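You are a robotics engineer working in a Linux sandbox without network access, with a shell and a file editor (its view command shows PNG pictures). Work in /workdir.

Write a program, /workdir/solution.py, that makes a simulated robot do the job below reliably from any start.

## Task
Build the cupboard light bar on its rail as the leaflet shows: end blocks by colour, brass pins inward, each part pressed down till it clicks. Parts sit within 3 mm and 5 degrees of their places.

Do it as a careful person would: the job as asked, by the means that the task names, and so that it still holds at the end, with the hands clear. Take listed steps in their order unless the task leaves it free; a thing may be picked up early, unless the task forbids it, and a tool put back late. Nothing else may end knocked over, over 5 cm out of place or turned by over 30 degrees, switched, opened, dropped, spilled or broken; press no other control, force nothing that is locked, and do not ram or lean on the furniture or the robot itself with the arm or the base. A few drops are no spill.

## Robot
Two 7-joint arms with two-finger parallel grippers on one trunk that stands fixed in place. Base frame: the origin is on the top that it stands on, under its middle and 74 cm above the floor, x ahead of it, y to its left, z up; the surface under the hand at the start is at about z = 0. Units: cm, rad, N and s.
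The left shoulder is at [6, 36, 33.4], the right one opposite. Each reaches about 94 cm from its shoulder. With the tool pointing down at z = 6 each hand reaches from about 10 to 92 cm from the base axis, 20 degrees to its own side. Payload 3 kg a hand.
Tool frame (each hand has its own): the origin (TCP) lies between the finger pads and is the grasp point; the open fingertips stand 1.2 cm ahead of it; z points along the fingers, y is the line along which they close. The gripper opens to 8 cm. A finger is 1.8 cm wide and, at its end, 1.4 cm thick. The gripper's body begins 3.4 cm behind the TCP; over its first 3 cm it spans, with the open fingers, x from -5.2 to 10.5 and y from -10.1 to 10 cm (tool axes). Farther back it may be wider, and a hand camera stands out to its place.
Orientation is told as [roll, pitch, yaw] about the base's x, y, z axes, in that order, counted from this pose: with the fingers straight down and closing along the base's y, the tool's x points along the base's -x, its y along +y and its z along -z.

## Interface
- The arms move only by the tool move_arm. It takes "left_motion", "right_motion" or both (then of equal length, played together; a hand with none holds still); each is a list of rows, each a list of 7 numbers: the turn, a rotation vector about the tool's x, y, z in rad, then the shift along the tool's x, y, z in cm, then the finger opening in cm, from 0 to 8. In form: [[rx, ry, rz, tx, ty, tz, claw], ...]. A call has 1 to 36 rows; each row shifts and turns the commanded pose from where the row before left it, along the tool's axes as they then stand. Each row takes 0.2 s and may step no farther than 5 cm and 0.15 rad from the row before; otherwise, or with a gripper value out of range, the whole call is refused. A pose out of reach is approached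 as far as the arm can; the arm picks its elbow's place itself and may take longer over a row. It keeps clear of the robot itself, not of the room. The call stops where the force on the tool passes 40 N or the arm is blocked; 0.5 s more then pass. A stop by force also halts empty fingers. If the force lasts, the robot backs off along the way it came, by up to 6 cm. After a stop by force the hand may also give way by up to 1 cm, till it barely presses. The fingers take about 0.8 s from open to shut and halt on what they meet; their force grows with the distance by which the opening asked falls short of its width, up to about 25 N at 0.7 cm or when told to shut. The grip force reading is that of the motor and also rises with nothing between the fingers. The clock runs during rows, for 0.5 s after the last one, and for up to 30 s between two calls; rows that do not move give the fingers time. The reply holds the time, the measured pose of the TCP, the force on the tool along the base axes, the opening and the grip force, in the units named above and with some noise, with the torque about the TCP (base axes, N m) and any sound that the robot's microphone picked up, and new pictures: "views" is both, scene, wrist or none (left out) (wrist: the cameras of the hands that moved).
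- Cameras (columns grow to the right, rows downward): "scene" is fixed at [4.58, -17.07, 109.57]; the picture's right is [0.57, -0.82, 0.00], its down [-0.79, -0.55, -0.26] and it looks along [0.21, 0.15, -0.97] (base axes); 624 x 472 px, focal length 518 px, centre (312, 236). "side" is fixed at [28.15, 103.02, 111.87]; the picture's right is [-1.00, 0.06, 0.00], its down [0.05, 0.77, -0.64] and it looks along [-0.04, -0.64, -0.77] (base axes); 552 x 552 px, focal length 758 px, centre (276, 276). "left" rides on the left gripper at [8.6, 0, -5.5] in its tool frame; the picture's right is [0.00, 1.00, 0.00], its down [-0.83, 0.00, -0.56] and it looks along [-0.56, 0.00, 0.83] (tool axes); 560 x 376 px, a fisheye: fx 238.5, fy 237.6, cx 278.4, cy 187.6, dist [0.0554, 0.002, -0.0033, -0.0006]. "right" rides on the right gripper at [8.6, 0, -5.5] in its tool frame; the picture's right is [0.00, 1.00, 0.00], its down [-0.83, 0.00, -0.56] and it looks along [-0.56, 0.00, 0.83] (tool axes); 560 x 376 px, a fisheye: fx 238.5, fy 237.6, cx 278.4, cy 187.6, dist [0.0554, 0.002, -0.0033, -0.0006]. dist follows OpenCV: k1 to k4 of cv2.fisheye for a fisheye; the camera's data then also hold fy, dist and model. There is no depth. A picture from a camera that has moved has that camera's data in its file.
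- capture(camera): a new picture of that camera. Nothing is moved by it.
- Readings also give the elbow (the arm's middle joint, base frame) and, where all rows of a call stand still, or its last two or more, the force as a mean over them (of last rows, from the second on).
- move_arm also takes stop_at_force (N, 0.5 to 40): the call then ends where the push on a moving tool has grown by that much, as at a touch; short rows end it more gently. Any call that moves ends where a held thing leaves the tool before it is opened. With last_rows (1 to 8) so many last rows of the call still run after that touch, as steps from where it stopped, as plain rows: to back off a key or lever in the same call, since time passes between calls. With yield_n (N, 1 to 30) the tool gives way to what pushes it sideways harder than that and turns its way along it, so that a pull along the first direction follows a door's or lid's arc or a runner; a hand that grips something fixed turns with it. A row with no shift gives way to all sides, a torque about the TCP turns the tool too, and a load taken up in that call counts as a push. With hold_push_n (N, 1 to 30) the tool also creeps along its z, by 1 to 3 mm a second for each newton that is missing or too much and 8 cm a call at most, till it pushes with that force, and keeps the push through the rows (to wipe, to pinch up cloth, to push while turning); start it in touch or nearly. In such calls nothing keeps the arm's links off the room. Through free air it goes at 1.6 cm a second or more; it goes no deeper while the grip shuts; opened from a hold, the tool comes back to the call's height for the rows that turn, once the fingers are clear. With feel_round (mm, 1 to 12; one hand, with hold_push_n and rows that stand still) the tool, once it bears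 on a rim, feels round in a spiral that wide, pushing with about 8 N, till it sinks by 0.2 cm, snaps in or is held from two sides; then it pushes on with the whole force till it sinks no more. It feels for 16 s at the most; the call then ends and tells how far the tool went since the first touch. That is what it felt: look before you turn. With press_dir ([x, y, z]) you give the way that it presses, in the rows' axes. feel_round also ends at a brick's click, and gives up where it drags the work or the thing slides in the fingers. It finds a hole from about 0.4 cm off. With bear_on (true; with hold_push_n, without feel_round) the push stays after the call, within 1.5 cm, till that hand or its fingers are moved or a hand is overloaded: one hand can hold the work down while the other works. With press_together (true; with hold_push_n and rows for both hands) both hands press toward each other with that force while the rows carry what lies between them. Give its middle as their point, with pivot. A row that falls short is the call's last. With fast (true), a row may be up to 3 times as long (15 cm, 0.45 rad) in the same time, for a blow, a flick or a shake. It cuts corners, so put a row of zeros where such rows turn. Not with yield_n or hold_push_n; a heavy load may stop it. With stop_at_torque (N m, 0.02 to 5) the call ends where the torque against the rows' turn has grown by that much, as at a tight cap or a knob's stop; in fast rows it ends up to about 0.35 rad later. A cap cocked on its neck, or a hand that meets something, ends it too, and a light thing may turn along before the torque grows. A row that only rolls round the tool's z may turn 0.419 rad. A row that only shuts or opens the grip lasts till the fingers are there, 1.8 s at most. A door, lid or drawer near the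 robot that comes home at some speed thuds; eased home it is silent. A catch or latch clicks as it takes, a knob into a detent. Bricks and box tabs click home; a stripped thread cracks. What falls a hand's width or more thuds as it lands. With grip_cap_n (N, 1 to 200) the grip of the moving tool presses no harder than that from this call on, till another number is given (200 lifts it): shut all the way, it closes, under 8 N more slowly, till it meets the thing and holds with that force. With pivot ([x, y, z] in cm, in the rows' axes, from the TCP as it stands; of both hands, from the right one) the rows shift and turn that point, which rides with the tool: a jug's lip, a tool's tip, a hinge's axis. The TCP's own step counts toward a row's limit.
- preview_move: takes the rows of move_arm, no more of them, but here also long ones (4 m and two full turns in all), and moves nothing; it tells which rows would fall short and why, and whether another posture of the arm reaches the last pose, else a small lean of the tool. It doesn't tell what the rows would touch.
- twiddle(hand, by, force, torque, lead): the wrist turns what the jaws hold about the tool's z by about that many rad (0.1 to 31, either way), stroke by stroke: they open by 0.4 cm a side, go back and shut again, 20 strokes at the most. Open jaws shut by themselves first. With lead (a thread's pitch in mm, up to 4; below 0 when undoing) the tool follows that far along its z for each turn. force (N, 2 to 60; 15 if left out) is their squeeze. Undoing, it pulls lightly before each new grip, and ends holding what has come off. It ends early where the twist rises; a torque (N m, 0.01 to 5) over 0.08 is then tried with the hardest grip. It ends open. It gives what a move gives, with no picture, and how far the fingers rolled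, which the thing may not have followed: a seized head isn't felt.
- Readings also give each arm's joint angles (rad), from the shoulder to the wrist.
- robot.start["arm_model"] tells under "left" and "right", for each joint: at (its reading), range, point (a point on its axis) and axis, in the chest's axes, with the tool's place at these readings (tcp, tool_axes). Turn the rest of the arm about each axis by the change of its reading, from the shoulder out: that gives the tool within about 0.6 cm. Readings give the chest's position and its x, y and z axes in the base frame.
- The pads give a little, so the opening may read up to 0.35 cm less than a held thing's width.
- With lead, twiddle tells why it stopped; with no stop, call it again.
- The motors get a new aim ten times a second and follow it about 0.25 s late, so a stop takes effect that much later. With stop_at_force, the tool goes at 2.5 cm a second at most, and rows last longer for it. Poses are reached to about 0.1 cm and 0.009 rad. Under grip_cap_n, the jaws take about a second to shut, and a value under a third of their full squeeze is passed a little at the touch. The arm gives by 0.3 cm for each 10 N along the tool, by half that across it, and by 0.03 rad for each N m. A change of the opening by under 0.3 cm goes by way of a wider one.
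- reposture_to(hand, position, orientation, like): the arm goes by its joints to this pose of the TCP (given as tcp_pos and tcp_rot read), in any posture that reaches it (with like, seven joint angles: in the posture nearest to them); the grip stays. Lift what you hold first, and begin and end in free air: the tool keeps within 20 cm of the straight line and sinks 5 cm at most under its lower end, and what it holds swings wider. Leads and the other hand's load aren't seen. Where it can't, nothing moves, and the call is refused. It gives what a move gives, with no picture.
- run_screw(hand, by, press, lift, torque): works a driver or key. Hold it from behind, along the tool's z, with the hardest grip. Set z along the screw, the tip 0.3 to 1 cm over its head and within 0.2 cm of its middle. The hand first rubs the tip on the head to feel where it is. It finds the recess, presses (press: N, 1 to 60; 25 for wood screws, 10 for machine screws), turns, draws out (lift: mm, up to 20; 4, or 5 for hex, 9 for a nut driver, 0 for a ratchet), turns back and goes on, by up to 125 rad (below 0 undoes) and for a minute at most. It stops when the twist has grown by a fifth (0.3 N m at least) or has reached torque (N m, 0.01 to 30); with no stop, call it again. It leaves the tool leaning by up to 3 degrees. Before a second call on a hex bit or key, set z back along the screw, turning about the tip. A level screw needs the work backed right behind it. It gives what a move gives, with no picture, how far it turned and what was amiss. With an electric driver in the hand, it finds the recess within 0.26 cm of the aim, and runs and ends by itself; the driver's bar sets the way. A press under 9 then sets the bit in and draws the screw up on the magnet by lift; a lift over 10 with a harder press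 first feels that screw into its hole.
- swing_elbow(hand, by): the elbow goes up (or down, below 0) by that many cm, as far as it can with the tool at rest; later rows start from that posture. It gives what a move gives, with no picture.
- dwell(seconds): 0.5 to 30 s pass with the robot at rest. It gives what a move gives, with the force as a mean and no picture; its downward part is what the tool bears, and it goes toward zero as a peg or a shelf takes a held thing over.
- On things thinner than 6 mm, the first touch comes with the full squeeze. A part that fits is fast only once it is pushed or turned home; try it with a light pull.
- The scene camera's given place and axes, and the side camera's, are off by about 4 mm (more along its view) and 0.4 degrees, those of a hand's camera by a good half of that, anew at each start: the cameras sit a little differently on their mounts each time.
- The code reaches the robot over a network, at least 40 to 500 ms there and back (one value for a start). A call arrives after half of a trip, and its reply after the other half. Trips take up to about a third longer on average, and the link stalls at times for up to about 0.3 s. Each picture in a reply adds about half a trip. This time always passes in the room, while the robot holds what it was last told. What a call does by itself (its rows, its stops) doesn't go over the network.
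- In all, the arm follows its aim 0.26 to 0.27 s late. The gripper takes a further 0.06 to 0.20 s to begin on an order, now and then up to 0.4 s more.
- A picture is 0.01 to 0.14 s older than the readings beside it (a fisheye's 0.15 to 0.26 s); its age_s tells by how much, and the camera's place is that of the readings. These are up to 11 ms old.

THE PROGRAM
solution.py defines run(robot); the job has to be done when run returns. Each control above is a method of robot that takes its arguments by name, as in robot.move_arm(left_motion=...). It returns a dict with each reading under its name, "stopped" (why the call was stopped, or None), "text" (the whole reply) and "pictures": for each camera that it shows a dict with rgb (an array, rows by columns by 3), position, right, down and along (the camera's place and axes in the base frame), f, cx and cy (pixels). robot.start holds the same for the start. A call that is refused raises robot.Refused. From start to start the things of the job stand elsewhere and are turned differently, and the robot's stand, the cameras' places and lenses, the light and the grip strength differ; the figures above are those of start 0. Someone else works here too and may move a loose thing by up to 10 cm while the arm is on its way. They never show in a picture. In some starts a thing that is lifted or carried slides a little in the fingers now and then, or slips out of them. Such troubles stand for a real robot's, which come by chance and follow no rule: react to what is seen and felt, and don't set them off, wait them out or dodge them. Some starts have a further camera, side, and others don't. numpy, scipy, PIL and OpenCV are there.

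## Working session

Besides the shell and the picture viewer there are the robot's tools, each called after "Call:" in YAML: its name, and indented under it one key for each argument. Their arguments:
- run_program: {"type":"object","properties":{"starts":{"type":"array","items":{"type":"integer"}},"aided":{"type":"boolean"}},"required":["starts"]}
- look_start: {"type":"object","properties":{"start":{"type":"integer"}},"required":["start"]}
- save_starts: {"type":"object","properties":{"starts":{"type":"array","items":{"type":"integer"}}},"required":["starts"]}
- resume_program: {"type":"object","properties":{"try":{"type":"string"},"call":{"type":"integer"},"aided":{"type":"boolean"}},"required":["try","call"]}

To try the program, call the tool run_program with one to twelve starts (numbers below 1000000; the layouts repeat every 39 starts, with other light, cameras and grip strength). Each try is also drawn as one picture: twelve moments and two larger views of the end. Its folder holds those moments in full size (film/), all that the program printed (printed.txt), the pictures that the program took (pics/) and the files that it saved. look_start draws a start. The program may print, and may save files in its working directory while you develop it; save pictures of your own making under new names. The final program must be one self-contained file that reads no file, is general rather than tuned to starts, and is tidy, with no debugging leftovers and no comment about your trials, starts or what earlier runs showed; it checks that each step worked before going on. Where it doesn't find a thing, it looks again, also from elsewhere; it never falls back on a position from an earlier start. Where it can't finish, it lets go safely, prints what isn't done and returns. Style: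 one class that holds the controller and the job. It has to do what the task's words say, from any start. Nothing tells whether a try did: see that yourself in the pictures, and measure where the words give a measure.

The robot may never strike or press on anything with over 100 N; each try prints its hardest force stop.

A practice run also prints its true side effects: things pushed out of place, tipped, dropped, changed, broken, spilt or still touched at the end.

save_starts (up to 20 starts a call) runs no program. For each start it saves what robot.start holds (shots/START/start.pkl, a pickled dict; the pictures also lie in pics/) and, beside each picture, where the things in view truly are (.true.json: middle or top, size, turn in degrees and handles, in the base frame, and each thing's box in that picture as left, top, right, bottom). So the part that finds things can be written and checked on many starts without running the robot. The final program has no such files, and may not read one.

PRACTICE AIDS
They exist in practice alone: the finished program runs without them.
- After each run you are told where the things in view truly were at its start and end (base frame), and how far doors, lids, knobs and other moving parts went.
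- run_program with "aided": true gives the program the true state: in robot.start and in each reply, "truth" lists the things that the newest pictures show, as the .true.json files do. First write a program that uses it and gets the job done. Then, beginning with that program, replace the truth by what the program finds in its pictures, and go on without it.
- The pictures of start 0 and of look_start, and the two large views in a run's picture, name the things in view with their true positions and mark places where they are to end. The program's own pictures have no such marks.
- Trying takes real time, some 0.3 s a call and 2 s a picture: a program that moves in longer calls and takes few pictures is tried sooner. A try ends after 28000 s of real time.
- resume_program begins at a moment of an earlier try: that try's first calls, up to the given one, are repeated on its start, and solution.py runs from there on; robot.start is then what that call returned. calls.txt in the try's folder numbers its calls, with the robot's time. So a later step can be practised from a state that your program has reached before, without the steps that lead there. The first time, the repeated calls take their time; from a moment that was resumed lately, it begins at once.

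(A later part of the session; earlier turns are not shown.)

```bash
cd /workdir/dev; cat job.py
```

```text
from plan import *
#--
# How far above its seat a part first meets what it goes into or over.
ENTRY = {'lamp': 0.6, 'power block': 0.6, 'sensor block': 0.6, 'link': 0.8, 'cover': 1.4}
RAIL_KNOWN = (0.3, 0.3, 1e-3, 1e-4, 1e-4, 0.02)
TUMBLED = (0.3, 0.3, 0.3, 0.02, 0.02, 0.02)
HELD_FIRMLY = (0.3, 0.1, 0.005, 0.002, 0.002, 0.006)
HELD_ANYHOW = (0.6, 0.1, 0.4, 0.004, 0.2, 0.006)
PRESS_FORCE = 12
AWKWARD = 12
MOST_DETOURS = 10
MOST_STEPS = 80
MOST_SETBACKS = 16


class Job(Plan):
    def __init__(self, robot):
        super().__init__(robot)
        self.lost = []
        self.views = []
        self.extra_views = []
        self.inspected = []
        self.stale = True
        self.rail_goal = None
        self.carried = None
        self.faults = []

    def gaze(self, vantages):
        """Pictures from those of these vantages to which there is a way."""
        views = []
        for hand, q in sorted(filter(None, vantages), key=lambda vantage: vantage[0] != (self.busy or 'left')):
            if self.travel(hand, q):
                self.set_fingers(hand, 8)
                views.append(self.look(hand))
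        return views

    def survey(self):
        """Finds the rail, the loose parts and all that stands in the way."""
        for hand in HANDS:
            self.park(hand)
            self.set_fingers(hand, 8)
        views = [self.look(camera) for camera in ('scene',) + HANDS]
        self.find_wall(views)
        rail = self.find_rail(views)
        for x in (15, 35):
            if rail is None:
                views += self.gaze(self.overview(x, y, 42, 0) for y in (65, 35, 5, -25))
                rail = self.find_rail(views)
        require(rail, 'the rail is not in sight')
        first = self.rail is None
        x, y = rail.pose[:2, 3] + (0 if first else self.random.uniform(-3, 3, 2))
        rows = ((-10, 0, (36, 12, -12, -34)), (6, -np.pi / 2, (40, 14)), (6, np.pi / 2, (-14, -38)), (24, np.pi, (34, 0, -32)))
        views += self.gaze(self.overview(x + dx, y + dy, CLUTTER_HEIGHT + 7, facing) for dx, facing, column in rows for dy in column)
        doubt = 1 if first else 0.1
        self.fit([rail], views, (1.0, 0.6, 0.3), calibrate=('scene',), doubt=doubt)
        moved = first or abs(apply(rail.pose, outline('rail')) - apply(self.rail.pose, outline('rail'))).max() > 2
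        self.rail = rail
        self.find_wall(views)
        self.take_stock(self.find_parts(views, (0, y - 55), (self.wall, y + 55), doubt), views)
        if moved:
            self.rail_goal = self.better_rail_pose()
        self.stale = False
        debug(self, 'survey', views)

    def take_stock(self, found, views):
        """Tells which of the parts found are those known before, seeks the others from near by, and maps the room."""
        known = [part for part in self.loose if lies_flat(part) and part.doubts < 2]
        self.lost += [part for part in self.loose if not lies_flat(part) or part.doubts >= 2]
        self.loose = []
        pairs = sorted((np.linalg.norm(middle(old) - middle(new)), i, j) for i, old in enumerate(known) for j, new in enumerate(found) if old.kind == new.kind)
        known, found = dict(enumerate(known)), dict(enumerate(found))
        for distance, i, j in pairs:
            if distance < 12 and i in known and j in found:
                self.loose.append(known.pop(i))
                self.loose[-1].pose = found.pop(j).pose
        sought, self.lost, close = self.lost + list(known.values()), [], []
        if sought:
            self.map_room(views + self.extra_views, self.loose)
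            close = [view for part in sought for view in self.seek(part, views)]
        for part in found.values():
            wanted = len(self.free_places(part.kind)) - sum(other.kind == part.kind for other in self.loose)
            if wanted > 0 and all(self.box_gap(other, middle(part)) > 0.1 for other in self.loose):
                vars(part).update(refusals=[], detours=[], doubts=0)
                self.loose.append(part)
        self.lost = [part for part in self.lost if sum(other.kind == part.kind for other in self.loose) < len(self.free_places(part.kind))]
        self.views = views + close
        self.map_room(self.views + self.extra_views, self.loose)

    def look_round(self, spots):
        """What was not seen counts as solid, so more views round a cramped spot may show more room; tells whether it took any."""
        for x, y in spots:
            if self.room_gap(np.array([(x, y, 9.)]))[0] < 12 and all(np.hypot(x - a, y - b) > 8 for a, b in self.inspected):
                self.inspected.append((x, y))
                self.extra_views += self.gaze(self.overview(x - 11 * np.cos(facing), y - 11 * np.sin(facing), CLUTTER_HEIGHT + 6, facing)
                                              for facing in np.arange(6) * np.pi / 3)
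                self.map_room(self.views + self.extra_views, self.loose)
                debug(self, 'round', x, y)
                return True
        return False

    def seek(self, part, views):
        """Looks from four sides for a part that may lie anyhow near where it last was; returns the pictures taken."""
        spots, taken = self.colour_boxes(part.kind, views, middle(part), 14)[:, :3, 3], []
        for spot in [spots[0], *spots[np.linalg.norm(spots - spots[0], axis=1) > 4][:1]]:
            close = self.gaze(self.close_up(spot, facing) for facing in (np.arange(4) + self.random.uniform(-0.3, 0.3)) * np.pi / 2)
            taken += close
            found = self.find_tumbled(part.kind, close, spot) if close else None
            if found is not None:
                part.pose, part.doubts = found, 0
                place = self.nearest_place(part.kind, found)
                self.loose.append(part)
                if self.clicks > len(self.seated) and abs(self.rail.pose @ place - found).max() < 0.3:
                    self.count_seated(part, place)
                return taken
        self.lost.append(part)
        return taken

    def lose(self, part):
        """Notes that a part has to be sought near its last pose."""
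        self.loose = [other for other in self.loose if other is not part]
        self.lost += [part] * (part is not self.rail)
        self.stale = True

    def count_seated(self, part, place):
        part.place = place
        self.loose = [other for other in self.loose if other is not part]
        self.seated.append(part)

    def approach(self, plans):
        """Takes a hand over a thing, by the first of these plans that the arm can follow; returns that plan, if any."""
        tried = []
        for plan in islice(plans, 40):
            if len(tried) < 8 and not any(other.hand == plan.hand and abs(other.posture - plan.posture).max() < 0.25 for other in tried):
                debug(self, 'plan', plan)
                if self.travel(plan.hand, plan.posture) and self.can_follow(plan.hand, [plan.pick, *plan.route, plan.drop]):
                    self.set_fingers(plan.hand, plan.opening)
                    return plan
                debug(self, 'plan fails')
                self.shunned.append((plan.hand, plan.pick))
                tried.append(plan)

    def check_place(self, plan):
        """Looks at the thing under the hand, which must still be where it was, and corrects the pick."""
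        thing, view = plan.thing, self.look(plan.hand)
        seen = SimpleNamespace(kind=thing.kind, pose=thing.pose)
        self.fit([seen], [view], (0.6, 0.3, 0.15, 0.1), [RAIL_KNOWN if thing is self.rail else FLAT if lies_flat(thing) else TUMBLED])
        self.find_pin(seen, [view] * int(lies_flat(thing)))
        debug(self, 'pre', view, seen, thing.pose)
        change = seen.pose @ np.linalg.inv(thing.pose)
        still = np.linalg.norm(middle(seen) - middle(thing)) < 1 and abs(heading(change)) < 0.2
        require(still and seen.support > (0.55 if lies_flat(thing) else 0.45), f'the {thing.kind} is not where it was')
        thing.pose, plan.pick = seen.pose, flattened(change) @ plan.pick

    def take(self, plan):
        hand, pick = plan.hand, plan.pick
        require(self.move(hand, [backed(pick, 2.6)], step=1, rest=1), 'the hand did not get to the part')
        self.settle(hand, backed(pick, 2.2))
        require(self.move(hand, [backed(pick, 0.2)], step=0.35, stop_at_force=7), 'the fingers met something')
        self.settle(hand, pick)
        plan.held = pose(*(np.linalg.inv(self.tool(hand)) @ pick)[:3, 3] * (1, 0, 1)) @ plan.held
        self.carried = plan
        self.set_fingers(hand, 0)
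        self.check_grip(plan)

    def check_grip(self, plan):
        require(-0.45 < self.reply[plan.hand + '_opening'] - plan.width < plan.opening - plan.width - 0.6, f'the {plan.thing.kind} is not in the hand')

    def carry(self, plan, route):
        arrived = self.move(plan.hand, route[:1], step=1.5) and self.move(plan.hand, route[1:], rest=2)
        self.check_grip(plan)
        require(arrived, f'the {plan.thing.kind} did not get there')

    def release(self, hand):
        self.set_fingers(hand, self.reply[hand + '_opening'] + PLAY)
        self.carried = None
        self.move(hand, [raised(self.aim[hand], LOOK_HEIGHT)], step=1.5)

    def lay_down(self, plan, goal):
        """Lowers a part till it touches and lets go; one that was not flat all the way has to be found again."""
        hand, part = plan.hand, plan.thing
        if self.move(hand, [raised(goal, 1.5)], step=1, stop_at_force=6):
            self.move(hand, [raised(goal, -0.5)], step=0.2, stop_at_force=3)
        flat, part.pose = lies_flat(part), self.tool(hand) @ plan.held
        if flat and lies_flat(part) and self.reply[hand + '_opening'] > 0.5:
            part.pose = flattened(part.pose)
        else:
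            self.lose(part)
        self.release(hand)

    def lay(self, plan):
        self.take(plan)
        self.carry(plan, plan.route)
        self.lay_down(plan, plan.drop)

    def poke(self, plan, force):
        """Sets the closed fingertips on a thing, with this force."""
        require(self.move(plan.hand, [raised(plan.pick, 1.6)], step=1, rest=1), 'the hand did not get to the part')
        require(not self.move(plan.hand, [raised(plan.pick, -1)], step=0.15, stop_at_force=force), f'the {plan.thing.kind} was not felt')

    def slide(self, plan):
        hand, part = plan.hand, plan.thing
        self.stale = True
        self.poke(plan, 3)
        self.bear_down(hand, 5, [pose(*(plan.route[-1] - plan.route[0])[:3, 3]) @ self.aim[hand]], step=0.4)
        part.pose = plan.drop @ plan.held
        self.move(hand, [raised(self.aim[hand], LOOK_HEIGHT)], step=1.5)

    def drag_rail(self, plan):
        self.check_place(plan)
        self.take(plan)
        self.stale = True
        self.move(plan.hand, [plan.drop], step=0.3, stop_at_force=15)
        self.rail.pose = flattened(self.tool(plan.hand) @ plan.held)
        self.release(plan.hand)

    def measure(self, plan):
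        """Finds the rail and the held part in one picture, so that the camera's own errors cancel.
        Returns the part's pose in the tool's frame; None if it can't be made out."""
        hand, part = plan.hand, SimpleNamespace(kind=plan.thing.kind)
        view, tool, mount, rail = self.look(hand), self.tool(hand), self.mounts[hand], self.rail.pose
        fits = []
        for freedom, reach, doubt in ((HELD_FIRMLY, 0.3, 0), (HELD_ANYHOW, 0.8, 0.2)):
            part.pose = tool @ plan.held
            self.fit([self.rail], [view], (0.8, 0.4), [RAIL_KNOWN])
            self.fit([self.rail, part], [view], (reach, reach / 2, 0.15, 0.1), [RAIL_KNOWN, freedom], (hand,), 0.3)
            fits.append((part.support - doubt, self.rail.support, self.rail.pose, np.linalg.inv(tool @ plan.held) @ part.pose))
            self.mounts[hand], self.rail.pose = mount, rail
        support, rail_support, rail, slid = max(fits, key=lambda fit: fit[0])
        debug(self, 'measure', plan, view, fits, part)
        require(rail_support > 0.4, 'the rail is not where it was')
        self.rail.pose = rail
        if abs(slid[0, 3]) < 0.25:
            slid[0, 3] *= 0.6
        return plan.held @ slid if support > 0.4 and abs(slid[2, 0]) < 0.25 else None

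    def press_home(self, plan, place):
        """Lines the part up by sight and presses it down; tells whether it clicked into its seat."""
        hand, kind, entry = plan.hand, plan.thing.kind, ENTRY[plan.thing.kind] + 0.2
        self.clicked = False
        for attempt in range(3):
            held = self.measure(plan)
            require(held is not None, f'the {kind} has shifted in the hand')
            aside = pose(0.15 * self.leeway(place) * (attempt == 0 and kind not in ('link', 'cover')))
            seat = self.rail.pose @ aside @ place @ np.linalg.inv(held)
            self.settle(hand, raised(seat, max(self.tool(hand)[2, 3] - seat[2, 3], entry)))
            if attempt == 0:
                free = self.move(hand, [raised(seat, entry)], step=0.3, stop_at_force=4)
                debug(self, 'lower', plan, seat, free)
                self.move(hand, [] if free else [raised(self.aim[hand], 0.2)], rest=1)
                continue
            debug(self, 'before', plan, seat, None)
            self.move(hand, [raised(seat, -1.2)], step=0.1, stop_at_force=PRESS_FORCE)
            debug(self, 'press', plan, seat, 12)
            if not self.clicked and kind != 'cover':
                self.bear_down(hand, 20, rest=3, feel_round=4)
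                debug(self, 'press', plan, seat, 'feel')
            down = self.tool(hand)[2, 3] - seat[2, 3] < 0.3
            if self.clicked and down:
                return True
            self.check_grip(plan)
            self.move(hand, [raised(self.aim[hand], entry)], step=0.3, rest=2)
            if down and kind == 'cover':
                break
        return False

    def mount(self, plan):
        """Brings a part to its place and presses it in. A cover that goes right down without a click is tried in the next place."""
        part, drop = plan.thing, plan.drop
        self.take(plan)
        self.carry(plan, plan.route)
        for _ in self.free_places(part.kind):
            place = self.nearest_place(part.kind, drop @ plan.held)
            if self.press_home(plan, place):
                self.count_seated(part, place)
                self.release(plan.hand)
                debug(self, 'seated', plan)
                return self.secure(part)
            print(f'The {part.kind} did not click in at {place[0, 3]:.0f} cm along the rail.')
            part.refusals.append(round(place[0, 3]))
            onward = self.onward(plan) if part.kind == 'cover' else None
            if not onward:
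                break
            plan.route, drop = np.concatenate([plan.route, onward.route]), onward.drop
            self.carry(plan, onward.route)
        require(part.kind == 'cover', f'the {part.kind} did not click in')
        self.let_go()

    def secure(self, part):
        """If a joint was heard to come loose, presses the parts round this one down till it has clicked again."""
        for other in sorted(self.seated, key=lambda other: abs(other.place[0, 3] - part.place[0, 3]))[:7]:
            plan = self.clicks < len(self.seated) and self.approach(self.plans(SLIDING, [(other, (self.rail.pose @ other.place)[None], 0)]))
            if plan:
                self.poke(plan, PRESS_FORCE)
                self.move(plan.hand, [raised(plan.pick, LOOK_HEIGHT)], step=1.5)
        if self.clicks < len(self.seated):
            self.faults.append(f'a joint near a {part.kind} may be loose')
        self.clicks = len(self.seated)

    def carry_out(self, plans):
        plan = self.approach(plans)
        require(plan, 'there is no way to the next part')
        self.shunned.append((plan.hand, plan.pick))
        if plan.thing is self.rail:
            self.drag_rail(plan)
        else:
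            plan.thing.doubts += 1
            self.check_place(plan)
            if plan.purpose != MOUNTING:
                plan.thing.detours.append(plan.thing.pose)
            {MOUNTING: self.mount, LAYING: self.lay, SLIDING: self.slide}[plan.purpose](plan)
            plan.thing.doubts = 0
        self.shunned.pop()

    def room_plans(self):
        """Plans that clear the rail's way, or else draw it to where the hand can work on it."""
        goal = SimpleNamespace(kind='rail', pose=self.rail_goal)
        for part in self.loose:
            if self.box_gap(goal, apply(part.pose, outline(part.kind))).min() < 1.4 and len(part.detours) < 3:
                return self.laying_plans([part], goal)
        self.rail_goal = None
        return self.plans(SLIDING, [(self.rail, goal.pose[None], 0)])

    def detour_plans(self, parts):
        parts = [part for part in parts if len(part.detours) < MOST_DETOURS]
        return merge(*(self.laying_plans(parts, self.rail), self.sliding_plans(parts)) if parts else (), key=lambda plan: plan.cost)

    def part_plans(self, kind):
        """Plans that mount a part of this kind or, if that is awkward, first move it to a better spot."""
        parts = [part for part in self.loose if part.kind == kind and lies_flat(part)]
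        require(parts, f'no {kind} lies ready')
        plans = self.mounting_plans(parts)
        best = next(plans, None)
        if best and best.cost < AWKWARD:
            return chain([best], plans)
        if self.look_round([best.pick[:2, 3], best.drop[:2, 3]] if best else [part.pose[:2, 3] for part in parts]):
            return self.part_plans(kind)
        if best is None:
            return self.detour_plans(parts)
        return merge([best], plans, self.detour_plans([best.thing]) if len(best.thing.detours) < 2 else [], key=lambda plan: plan.cost)

    def next_step(self):
        """Sets right a part that has tumbled, makes room at the rail, or goes on with the leaflet's steps."""
        tumbled = sorted((part for part in self.loose if not lies_flat(part)), key=lambda part: -middle(part)[2])
        self.look_round(part.pose[:2, 3] for part in tumbled)
        for plans in chain((self.detour_plans([part]) for part in tumbled), (self.room_plans() for _ in range(self.rail_goal is not None))):
            best = next(plans, None)
            if best:
                return self.carry_out(chain([best], plans))
        self.rail_goal = None
        self.carry_out(self.part_plans(self.missing()[0]))

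    def let_go(self):
        """Puts what the hand holds back where it came from and gets the hand clear."""
        plan, hand = self.carried, self.busy
        if plan and plan.thing is self.rail:
            self.release(hand)
        elif plan and self.reply[hand + '_opening'] > 0.5:
            nearest = np.linalg.norm((plan.route - self.tool(hand))[:, :2], axis=(1, 2)).argmin()
            if self.move(hand, [raised(self.aim[hand], plan.route[nearest, 2, 3] - self.aim[hand][2, 3])], step=1):
                self.move(hand, plan.route[nearest::-1])
            if self.reply[hand + '_opening'] > 0.5:
                self.lay_down(plan, raised(self.aim[hand], plan.pick[2, 3] - self.aim[hand][2, 3]))
        if self.carried:
            plan.thing.pose, self.carried = self.tool(hand) @ plan.held, None
            self.lose(plan.thing)
        if hand and self.aim[hand][2, 3] < 7:
            self.move(hand, [raised(self.aim[hand], LOOK_HEIGHT)], step=1.5)

    def missing(self):
        return [kind for kind in PLACES for _ in self.free_places(kind)]

    def run(self):
        setbacks, troubles = [], (RuntimeError, ValueError, self.robot.Refused)
        for _ in range(MOST_STEPS):
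            if not self.missing() or len(setbacks) >= MOST_SETBACKS or setbacks and setbacks.count(setbacks[-1]) >= 4:
                break
            try:
                if self.stale:
                    self.let_go()
                    self.survey()
                if self.missing():
                    self.next_step()
            except troubles as trouble:
                print(f'Setback: {trouble}.')
                debug(self, 'setback', trouble)
                setbacks.append((str(trouble), len(self.seated)))
                self.stale = True
        with suppress(*troubles):
            self.let_go()
        for hand in HANDS:
            with suppress(*troubles):
                self.park(hand)
        undone = [f'a {kind} is not mounted' for kind in self.missing()] + self.faults
        print('Not done: ' + '; '.join(undone) + '.' if undone else 'The light bar is built.')
```

```bash
cd /workdir/dev; cat motion.py
```

```text
from contextlib import suppress
from heapq import merge
from itertools import chain, islice, product
from types import SimpleNamespace

import cv2
import numpy as np
from scipy import ndimage
from scipy.spatial.transform import Rotation

HANDS = ('left', 'right')
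SIDE = {'left': 1, 'right': -1}
DOWN = np.diag([-1., 1., -1., 1.])
CAMERA = np.array([8.6, 0, -5.5])
CLUTTER_HEIGHT = 29.0
CELL = 0.5

HAND_BALLS = np.array(
    [(0, y, -5.5, 2.2) for y in np.linspace(-8.1, 8.1, 7)]
    + [(0, y, -8.7, 2.7) for y in np.linspace(-7.5, 7.5, 5)]
    + [(x, y, -4.2, 0.85) for x in (-1.2, 1.2) for y in (-9.5, 9.5)]
    + [(-3.7, 0, -5.5, 1.8), (-3.7, 0, -7.2, 1.8), (9.1, -0.7, -6.6, 1.6), (9.1, 0.7, -6.6, 1.6), (5.5, 0, -8, 1.2),
       (0, -5.3, -13, 3.6), (0, 0, -13, 4.5), (0, 0, -19, 4.6), (0, 0, -25, 4.6)])
FINGER_BALLS = np.array([(-0.3, 0.7, 0.5, 0.75), (0.3, 0.7, 0.5, 0.75), (0, 0.8, -0.7, 1.0), (0, 1.5, -2.3, 1.2)])
WRIST_BALLS = np.array([(0, -6, -7, 5), (0, 6, -7, 5), (8, 0, -6, 3), (0, -2, -14, 6), (0, 0, -20, 5), (0, 0, -25, 5)])
# Between which two joints, how far along, how far aside along the sixth joint's axis, and the radius.
ARM_BALLS = ((1, 2, 0.5, 0, 7), (1, 2, 1, 0, 7), (3, 3, 0, 0, 7.5), (3, 4, 0.3, 0, 7), (3, 4, 0.55, 0, 6),
             (3, 4, 0.78, 4, 5), (4, 4, 0, 0, 6), (4, 4, 0, 6.5, 4))
POSTURES = np.array([(0, 0.3, 0, 2.3, 0, 0.6)] + [np.multiply(q, (s, 1, s, 1, s, 1)) for s in (1, -1) for q in (
    (0.6, 0.5, -0.6, 2.3, 0.4, 0.6), (1.2, 0.9, -1.1, 2.4, 0.9, 0.9), (1.4, 1.3, -1.4, 2.5, 1.3, 1.2))])


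def pose(x=0., y=0., z=0., roll=0., pitch=0., yaw=0.):
    values = np.stack(np.broadcast_arrays(x, y, z, roll, pitch, yaw), -1).astype(float)
    out = np.zeros(values.shape[:-1] + (4, 4))
    out[..., :3, :3] = Rotation.from_euler('xyz', values[..., 3:].reshape(-1, 3)).as_matrix().reshape(out[..., :3, :3].shape)
    out[..., :3, 3], out[..., 3, 3] = values[..., :3], 1
    return out


def apply(frame, points):
    return points @ np.swapaxes(frame[..., :3, :3], -1, -2) + frame[..., None, :3, 3]


def heading(frame):
    return np.arctan2(frame[..., 1, 0], frame[..., 0, 0])


def wrap(angle):
    return (angle + np.pi) % (2 * np.pi) - np.pi


def raised(frame, by):
    return pose(z=by) @ frame


def backed(tool, by):
    """The tool drawn upward in the plane of its fingers."""
    return pose(*by * ((0, 0, 1) - tool[2, 1] * tool[:3, 1])) @ tool


def require(condition, otherwise):
    if not condition:
        raise RuntimeError(otherwise)


def debug(*args):
    pass


class Motion:
    def __init__(self, robot):
        self.robot = robot
        self.reply = robot.start
        self.arms = {hand: self.read_arm(hand) for hand in HANDS}
        for hand, arm in self.arms.items():
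            arm.rest = self.postures(hand, (pose(30, 50 * SIDE[hand], 55) @ DOWN)[None])[0][0]
        self.aim = {hand: self.tool(hand) for hand in HANDS}
        self.opening = {hand: 8.0 for hand in HANDS}
        self.busy = None
        self.wall = 60.0
        self.field = None
        self.clicks = 0
        self.clicked = False

    def read_arm(self, hand):
        model = self.reply['arm_model'][hand]
        chest = pose(*self.reply['chest position'])
        chest[:3, :3] = np.transpose(self.reply['chest axes'])
        tool = pose(*model['tcp'])
        tool[:3, :3] = np.transpose(model['tool_axes'])
        axes = np.array(model['axis']) @ chest[:3, :3].T
        axes /= np.linalg.norm(axes, axis=1, keepdims=True)
        low, high = np.transpose(model['range'])
        return SimpleNamespace(at=np.array(model['at']), low=low, high=high, axes=axes,
                               points=apply(chest, np.array(model['point'])), tool=chest @ tool)

    def tool(self, hand):
        return pose(*self.reply[hand + '_tcp_pos'], *self.reply[hand + '_tcp_rot']) @ DOWN

    def joints(self, hand):
        return np.array(self.reply[hand + '_joint angles'])

    def forward(self, hand, q):
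        arm = self.arms[hand]
        frame = np.tile(np.eye(4), (len(q), 1, 1))
        points, axes = [], []
        for point, axis, angle in zip(arm.points, arm.axes, (q - arm.at).T):
            points.append(frame[:, :3, :3] @ point + frame[:, :3, 3])
            axes.append(frame[:, :3, :3] @ axis)
            step = np.tile(np.eye(4), (len(q), 1, 1))
            step[:, :3, :3] = Rotation.from_rotvec(angle[:, None] * axis).as_matrix()
            step[:, :3, 3] = point - step[:, :3, :3] @ point
            frame = frame @ step
        return frame @ arm.tool, np.stack(points, 1), np.stack(axes, 1)

    def inverse(self, hand, q, goal, steps):
        arm = self.arms[hand]
        for step in range(steps + 1):
            tool, points, axes = self.forward(hand, q)
            turn = Rotation.from_matrix(goal[..., :3, :3] @ tool[:, :3, :3].transpose(0, 2, 1)).as_rotvec()
            error = np.hstack([(goal[..., :3, 3] - tool[:, :3, 3]) / 30, turn])
            if step == steps:
                return q, np.linalg.norm(error, axis=1) < 0.004
            jacobian = np.dstack([np.cross(axes, tool[:, None, :3, 3] - points) / 30, axes])
            change = (jacobian @ np.linalg.solve(jacobian.transpose(0, 2, 1) @ jacobian + 1e-4 * np.eye(6), error[..., None]))[..., 0]
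            change /= np.maximum(1, abs(change).max(1, keepdims=True) / 0.4)
            q = np.clip(q + change, arm.low + 0.02, arm.high - 0.02)

    def postures(self, hand, goals):
        arm = self.arms[hand]
        goals = np.repeat(goals, len(POSTURES), 0)
        bearing = np.arctan2(*(goals[:, 1::-1, 3] - arm.points[0, 1::-1]).T)
        middle = (arm.low[6] + arm.high[6]) / 2
        q = np.zeros((len(goals), 7))
        q[:, :6] = np.tile(POSTURES, (len(goals) // len(POSTURES), 1))
        q[:, 0] += bearing * arm.axes[0, 2]
        tool, _, axes = self.forward(hand, q)
        q[:, 6] = middle + wrap((heading(goals @ DOWN) - heading(tool @ DOWN)) * np.sign(axes[:, 6, 2]) - middle)
        return self.inverse(hand, np.clip(q, arm.low, arm.high), goals, 14)

    def follow(self, hand, q, path):
        track, good = [], True
        for index in range(path.shape[-3]):
            q, reached = self.inverse(hand, q, path[..., index, :, :], 3)
            track.append(q)
            good = good & reached
        return np.stack(track, 1), good

    def strain(self, hand, q):
        arm = self.arms[hand]
        margin = np.minimum(q - arm.low, arm.high - q)
        margin[..., 3] = np.minimum(margin[..., 3] * 2, q[..., 3] - 0.55)
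        twist = 0.3 * abs(q[..., 4]) + 0.8 * q[..., 2] ** 2 + 5 * np.maximum(0, abs(q[..., 2]) - 1.6)
        return 2 * (np.maximum(0, 0.35 - margin).max(-1) / 0.25) ** 2 + 4 * np.maximum(0, q[..., 3] - 2.7) + twist

    def hand_balls(self, tool, opening):
        balls = np.vstack([FINGER_BALLS, FINGER_BALLS * (1, -1, 1, 1), HAND_BALLS])
        slide = np.outer(np.repeat((0.5, -0.5, 0), (len(FINGER_BALLS), len(FINGER_BALLS), len(HAND_BALLS))), (0, 1, 0))
        return apply(tool, balls[:, :3] + np.multiply.outer(opening, slide)), balls[:, 3]

    def arm_balls(self, hand, q):
        tool, points, axes = self.forward(hand, q)
        centres = np.stack([points[:, a] * (1 - s) + points[:, b] * s + axes[:, 5] * aside for a, b, s, aside, _ in ARM_BALLS], 1)
        shoulder = points[:, 1:2] + (0, 0, 1.5) + axes[:, 1:2] * ((-6.1,), (6.1,))
        return (np.concatenate([shoulder, centres, apply(tool, WRIST_BALLS[:, :3])], 1),
                np.r_[8.6, 8.6, [ball[-1] for ball in ARM_BALLS], WRIST_BALLS[:, 3]])

    def room_gap(self, points):
        if self.field is None:
            gap = points[..., 2] - CLUTTER_HEIGHT
        else:
            cells = np.moveaxis((points - self.corner) / CELL, -1, 0)
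            gap = ndimage.map_coordinates(self.field, cells, order=1, mode='nearest')
            gap = np.maximum(gap, points[..., 2] - CLUTTER_HEIGHT)
        return np.minimum(gap, self.wall - points[..., 0])

    def body_gap(self, points):
        x, y, z = np.moveaxis(points, -1, 0)
        gaps = [np.hypot(x, y) - 3.8, np.maximum(np.maximum(x - 7.8, abs(y) - 3.2), z - 5)]
        for arm in self.arms.values():
            bx, by, bz = arm.points[0]
            gaps += [np.hypot(np.hypot(x - bx, y - by), np.maximum(0, z - top)) - radius for top, radius in ((12.5, 10.1), (bz, 7))]
        return np.min(gaps, 0)

    def hand_gaps(self, tool, opening):
        centres, radii = self.hand_balls(tool, opening)
        return (self.room_gap(centres) - radii).min(-1), (self.body_gap(centres) - radii).min(-1)

    def gaps(self, hand, q, opening, with_hand=True):
        """How far the arm in these postures keeps from the room, and from the robot with its other arm at rest."""
        flat, other = q.reshape(-1, 7), HANDS[hand == 'left']
        room, body = self.hand_gaps(self.forward(hand, flat)[0], opening) if with_hand else (np.inf, np.inf)
        centres, radii = self.arm_balls(hand, flat)
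        links, fore = slice(2, 10), slice(6, 10)
        room = np.minimum(room, (np.minimum(self.room_gap(centres[:, links]), centres[:, links, 2]) - radii[links]).min(-1))
        body = np.minimum(body, (self.body_gap(centres[:, fore]) - radii[fore]).min(-1))
        body = np.minimum(body, (np.linalg.norm(centres[..., :2], axis=-1) - 3.8 - radii)[:, links].min(-1))
        apart = np.linalg.norm(centres[:, :, None] - self.arm_balls(other, self.arms[other].rest[None])[0], axis=-1) - radii - radii[:, None]
        return room.reshape(q.shape[:-1]), np.minimum(body, apart.min((1, 2))).reshape(q.shape[:-1])

    def rows(self, hand, path, step, turn_step=0.14):
        rows, now = [], self.aim[hand]
        for goal in path:
            turn = Rotation.from_matrix(now[:3, :3].T @ goal[:3, :3]).as_rotvec()
            shift = goal[:3, 3] - now[:3, 3]
            count = int(max(np.linalg.norm(shift) / step, np.linalg.norm(turn) / turn_step)) + 1
            for index in range(count):
                axes = now[:3, :3] @ Rotation.from_rotvec(turn * index / count).as_matrix()
                rows.append([*(turn / count).tolist(), *(shift @ axes / count).tolist(), self.opening[hand]])
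            now = goal
        return rows

    def listen(self, reply):
        """A part snaps as it clicks in and pops as it comes loose again."""
        sounds = str(reply.get('heard'))
        self.clicks += sounds.count('snap') - sounds.count('pop')
        self.clicked |= 'snap' in sounds
        debug(self, reply)

    def note(self, reply):
        self.reply = reply
        self.listen(reply)

    def move(self, hand, path, step=4.0, rest=0, **options):
        """Takes the tool through these poses on straight lines; tells whether it got to the last."""
        rows = self.rows(hand, path, step) + [[0.] * 6 + [self.opening[hand]]] * rest
        for first in range(0, len(rows), 36):
            self.note(self.robot.move_arm(**{hand + '_motion': rows[first:first + 36]}, views='none', **options))
            if self.reply['stopped'] or 'out of reach' in self.reply['text']:
                self.aim[hand] = self.tool(hand)
                return False
        self.aim[hand] = path[-1] if len(path) else self.aim[hand]
        return True

    def set_fingers(self, hand, opening):
        self.opening[hand] = float(min(opening, 8))
        self.move(hand, [], rest=2)

    def bear_down(self, hand, force, path=(), **options):
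        """Pushes straight down with this force, also along a path."""
        self.move(hand, path, hold_push_n=force, press_dir=(-self.aim[hand][2, :3]).tolist(), **options)
        self.aim[hand] = self.tool(hand)

    def can_follow(self, hand, path):
        rows = self.rows(hand, path, np.inf, np.inf)
        return 'fall short' not in self.robot.preview_move(**{hand + '_motion': rows})['text']

    def reposture(self, hand, goal, like):
        angles = Rotation.from_matrix((goal @ DOWN)[:3, :3]).as_euler('xyz')
        try:
            self.note(self.robot.reposture_to(hand=hand, position=goal[:3, 3].tolist(), orientation=angles.tolist(), like=like.tolist()))
        except self.robot.Refused as error:
            debug(self, error)
            return False
        self.aim[hand] = self.tool(hand) if self.reply['stopped'] else goal
        return True

    def glide(self, hand, path):
        """Like move, for an empty hand in free air, but only if the arm can follow."""
        arrived = self.can_follow(hand, path) and self.move(hand, path)
        require(not self.reply.get('stopped'), 'the arm was stopped on its way')
        return arrived

    def swing(self, hand, q):
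        """Goes to a posture on a straight line of the joints; tells whether the arm could."""
        line = self.forward(hand, np.linspace(self.joints(hand), q, 16))[0]
        if not self.reposture(hand, line[-1], q):
            return self.glide(hand, line[1:])
        require(not self.reply['stopped'], 'the arm was stopped on its way')
        return True

    def settle(self, hand, goal):
        """A short, exact step; going by the joints leaves less offset than going by rows."""
        if self.reposture(hand, goal, self.inverse(hand, self.joints(hand)[None], goal, 5)[0][0]):
            return
        self.move(hand, [goal], step=1, rest=2)
        for _ in range(3):
            self.move(hand, [pose(*0.7 * (goal - self.tool(hand))[:3, 3]) @ self.aim[hand]])

    def rises(self, hand, q, room):
        """This posture and those straight above it to which the hand can rise with so much room, and their heights."""
        tool = self.forward(hand, q[None])[0][0]
        stops, lifts = [q], [0]
        for lift in np.subtract((12, 22, CLUTTER_HEIGHT + 7, CLUTTER_HEIGHT + 16), tool[2, 3]):
            if lift > 2:
                track, good = self.follow(hand, stops[-1][None], raised(tool, np.linspace(lifts[-1], lift, 6)))
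                if not good[0] or self.gaps(hand, track, self.opening[hand])[0].min() < room:
                    break
                stops.append(track[0, -1])
                lifts.append(lift)
        return np.array(stops), np.array(lifts)

    def way(self, hand, start, goal):
        """A clear way between two postures: straight up by so much, by the joints through these stops, and straight down."""
        room, body = (gap.min() - 0.3 for gap in self.gaps(hand, np.stack([start, goal]), self.opening[hand]))

        def price(sources, targets):
            line = np.linspace(sources[:, None], targets, 30, axis=2)
            free, apart = (gap.min(-1) for gap in self.gaps(hand, line, self.opening[hand]))
            free = np.minimum(free, self.forward(hand, line.reshape(-1, 7))[0][:, 2, 3].reshape(line.shape[:3]).min(-1) - 4)
            cost = 20 * np.maximum(0, 3 - free) + 20 * np.maximum(0, -apart) + abs(line[:, :, 0] - line[:, :, -1]).max(-1) / 4
            return np.where((free > min(room, 1)) & (apart > min(body, 0) - 1), cost, np.inf)

        (ups, up), (downs, down) = self.rises(hand, start, min(room, 0.3)), self.rises(hand, goal, min(room, 0.3))
        vias = self.arms[hand].rest + np.outer((0, -0.6, -1.2, 0.6), np.eye(7)[0]) * SIDE[hand] * self.arms[hand].axes[0, 2]
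        vias[:, 6] = (start[6] + goal[6]) / 2
        cost = np.dstack([price(ups, downs), price(ups, vias)[:, None] + price(downs, vias) + 1.5]) + (up[:, None, None] + down[:, None]) / 30
        if np.isfinite(cost.min()):
            first, last, via = np.unravel_index(cost.argmin(), cost.shape)
            return up[first], [*vias[max(via - 1, 0):via], downs[last]], down[last]

    def travel(self, hand, goal):
        """Takes an empty hand to a posture, over all that stands in the way; tells whether there was a way."""
        if self.busy not in (None, hand):
            self.park(self.busy)
        way = self.way(hand, self.joints(hand), goal)
        debug(self, 'way', hand, goal, way)
        if not way:
            return False
        up, stops, down = way
        self.busy = hand
        return ((not up or self.move(hand, [raised(self.aim[hand], up)])) and all(self.swing(hand, q) for q in stops)
                and (not down or self.glide(hand, [raised(self.aim[hand], -down)])))

    def park(self, hand):
        self.busy = hand
        if not self.travel(hand, self.arms[hand].rest):
            self.move(hand, [raised(self.aim[hand], max(0, CLUTTER_HEIGHT + 12 - self.aim[hand][2, 3]))])
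            self.swing(hand, self.arms[hand].rest)
        self.busy = None

    def vantage(self, x, y, z, facing, price):
        """The hand and the posture that put a camera, looking down, at the best of these points; None if there are none."""
        goals = pose(x, y, z, pitch=-0.35, yaw=facing) @ DOWN @ pose(*-CAMERA)
        best = (np.inf,)
        for hand in HANDS:
            q, good = self.postures(hand, goals)
            room, body = self.gaps(hand, q, 8)
            cost = price + np.maximum(0, -goals[:, 1, 3] * SIDE[hand]) / 5 - SIDE[hand] * np.clip(y[0], -20, 20) / 20
            cost = np.repeat(cost, len(POSTURES)) + self.strain(hand, q)
            cost[~good | (room < 2.5) | (body < 2)] = np.inf
            if cost.min() < best[0]:
                best = (cost.min(), hand, q[cost.argmin()])
        return best[1:] or None

    def overview(self, x, y, z, facing):
        """A vantage at or near this point."""
        turn, dx, dy = np.array(list(product((0, 0.8, -0.8, 1.6, -1.6), (0, 5, 10), (0, 6, -6)))).T
        return self.vantage(x + dx * np.sign(35 - x), y + dy, z, facing + turn, 2 * abs(turn) + np.hypot(dx, dy) / 3)

    def close_up(self, spot, facing):
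        """A vantage from which a spot is seen from near by, about in this direction."""
        turn, back, height = np.array(list(product((0, 0.35, -0.35, 0.7, -0.7), (0.45, 0.15, 0.7), (18, 24, 30)))).T
        x, y = spot[:2, None] - back * height * [np.cos(facing + turn), np.sin(facing + turn)]
        return self.vantage(x, y, height, facing + turn, 4 * abs(turn) + 8 * abs(back - 0.45) + height / 2)
```

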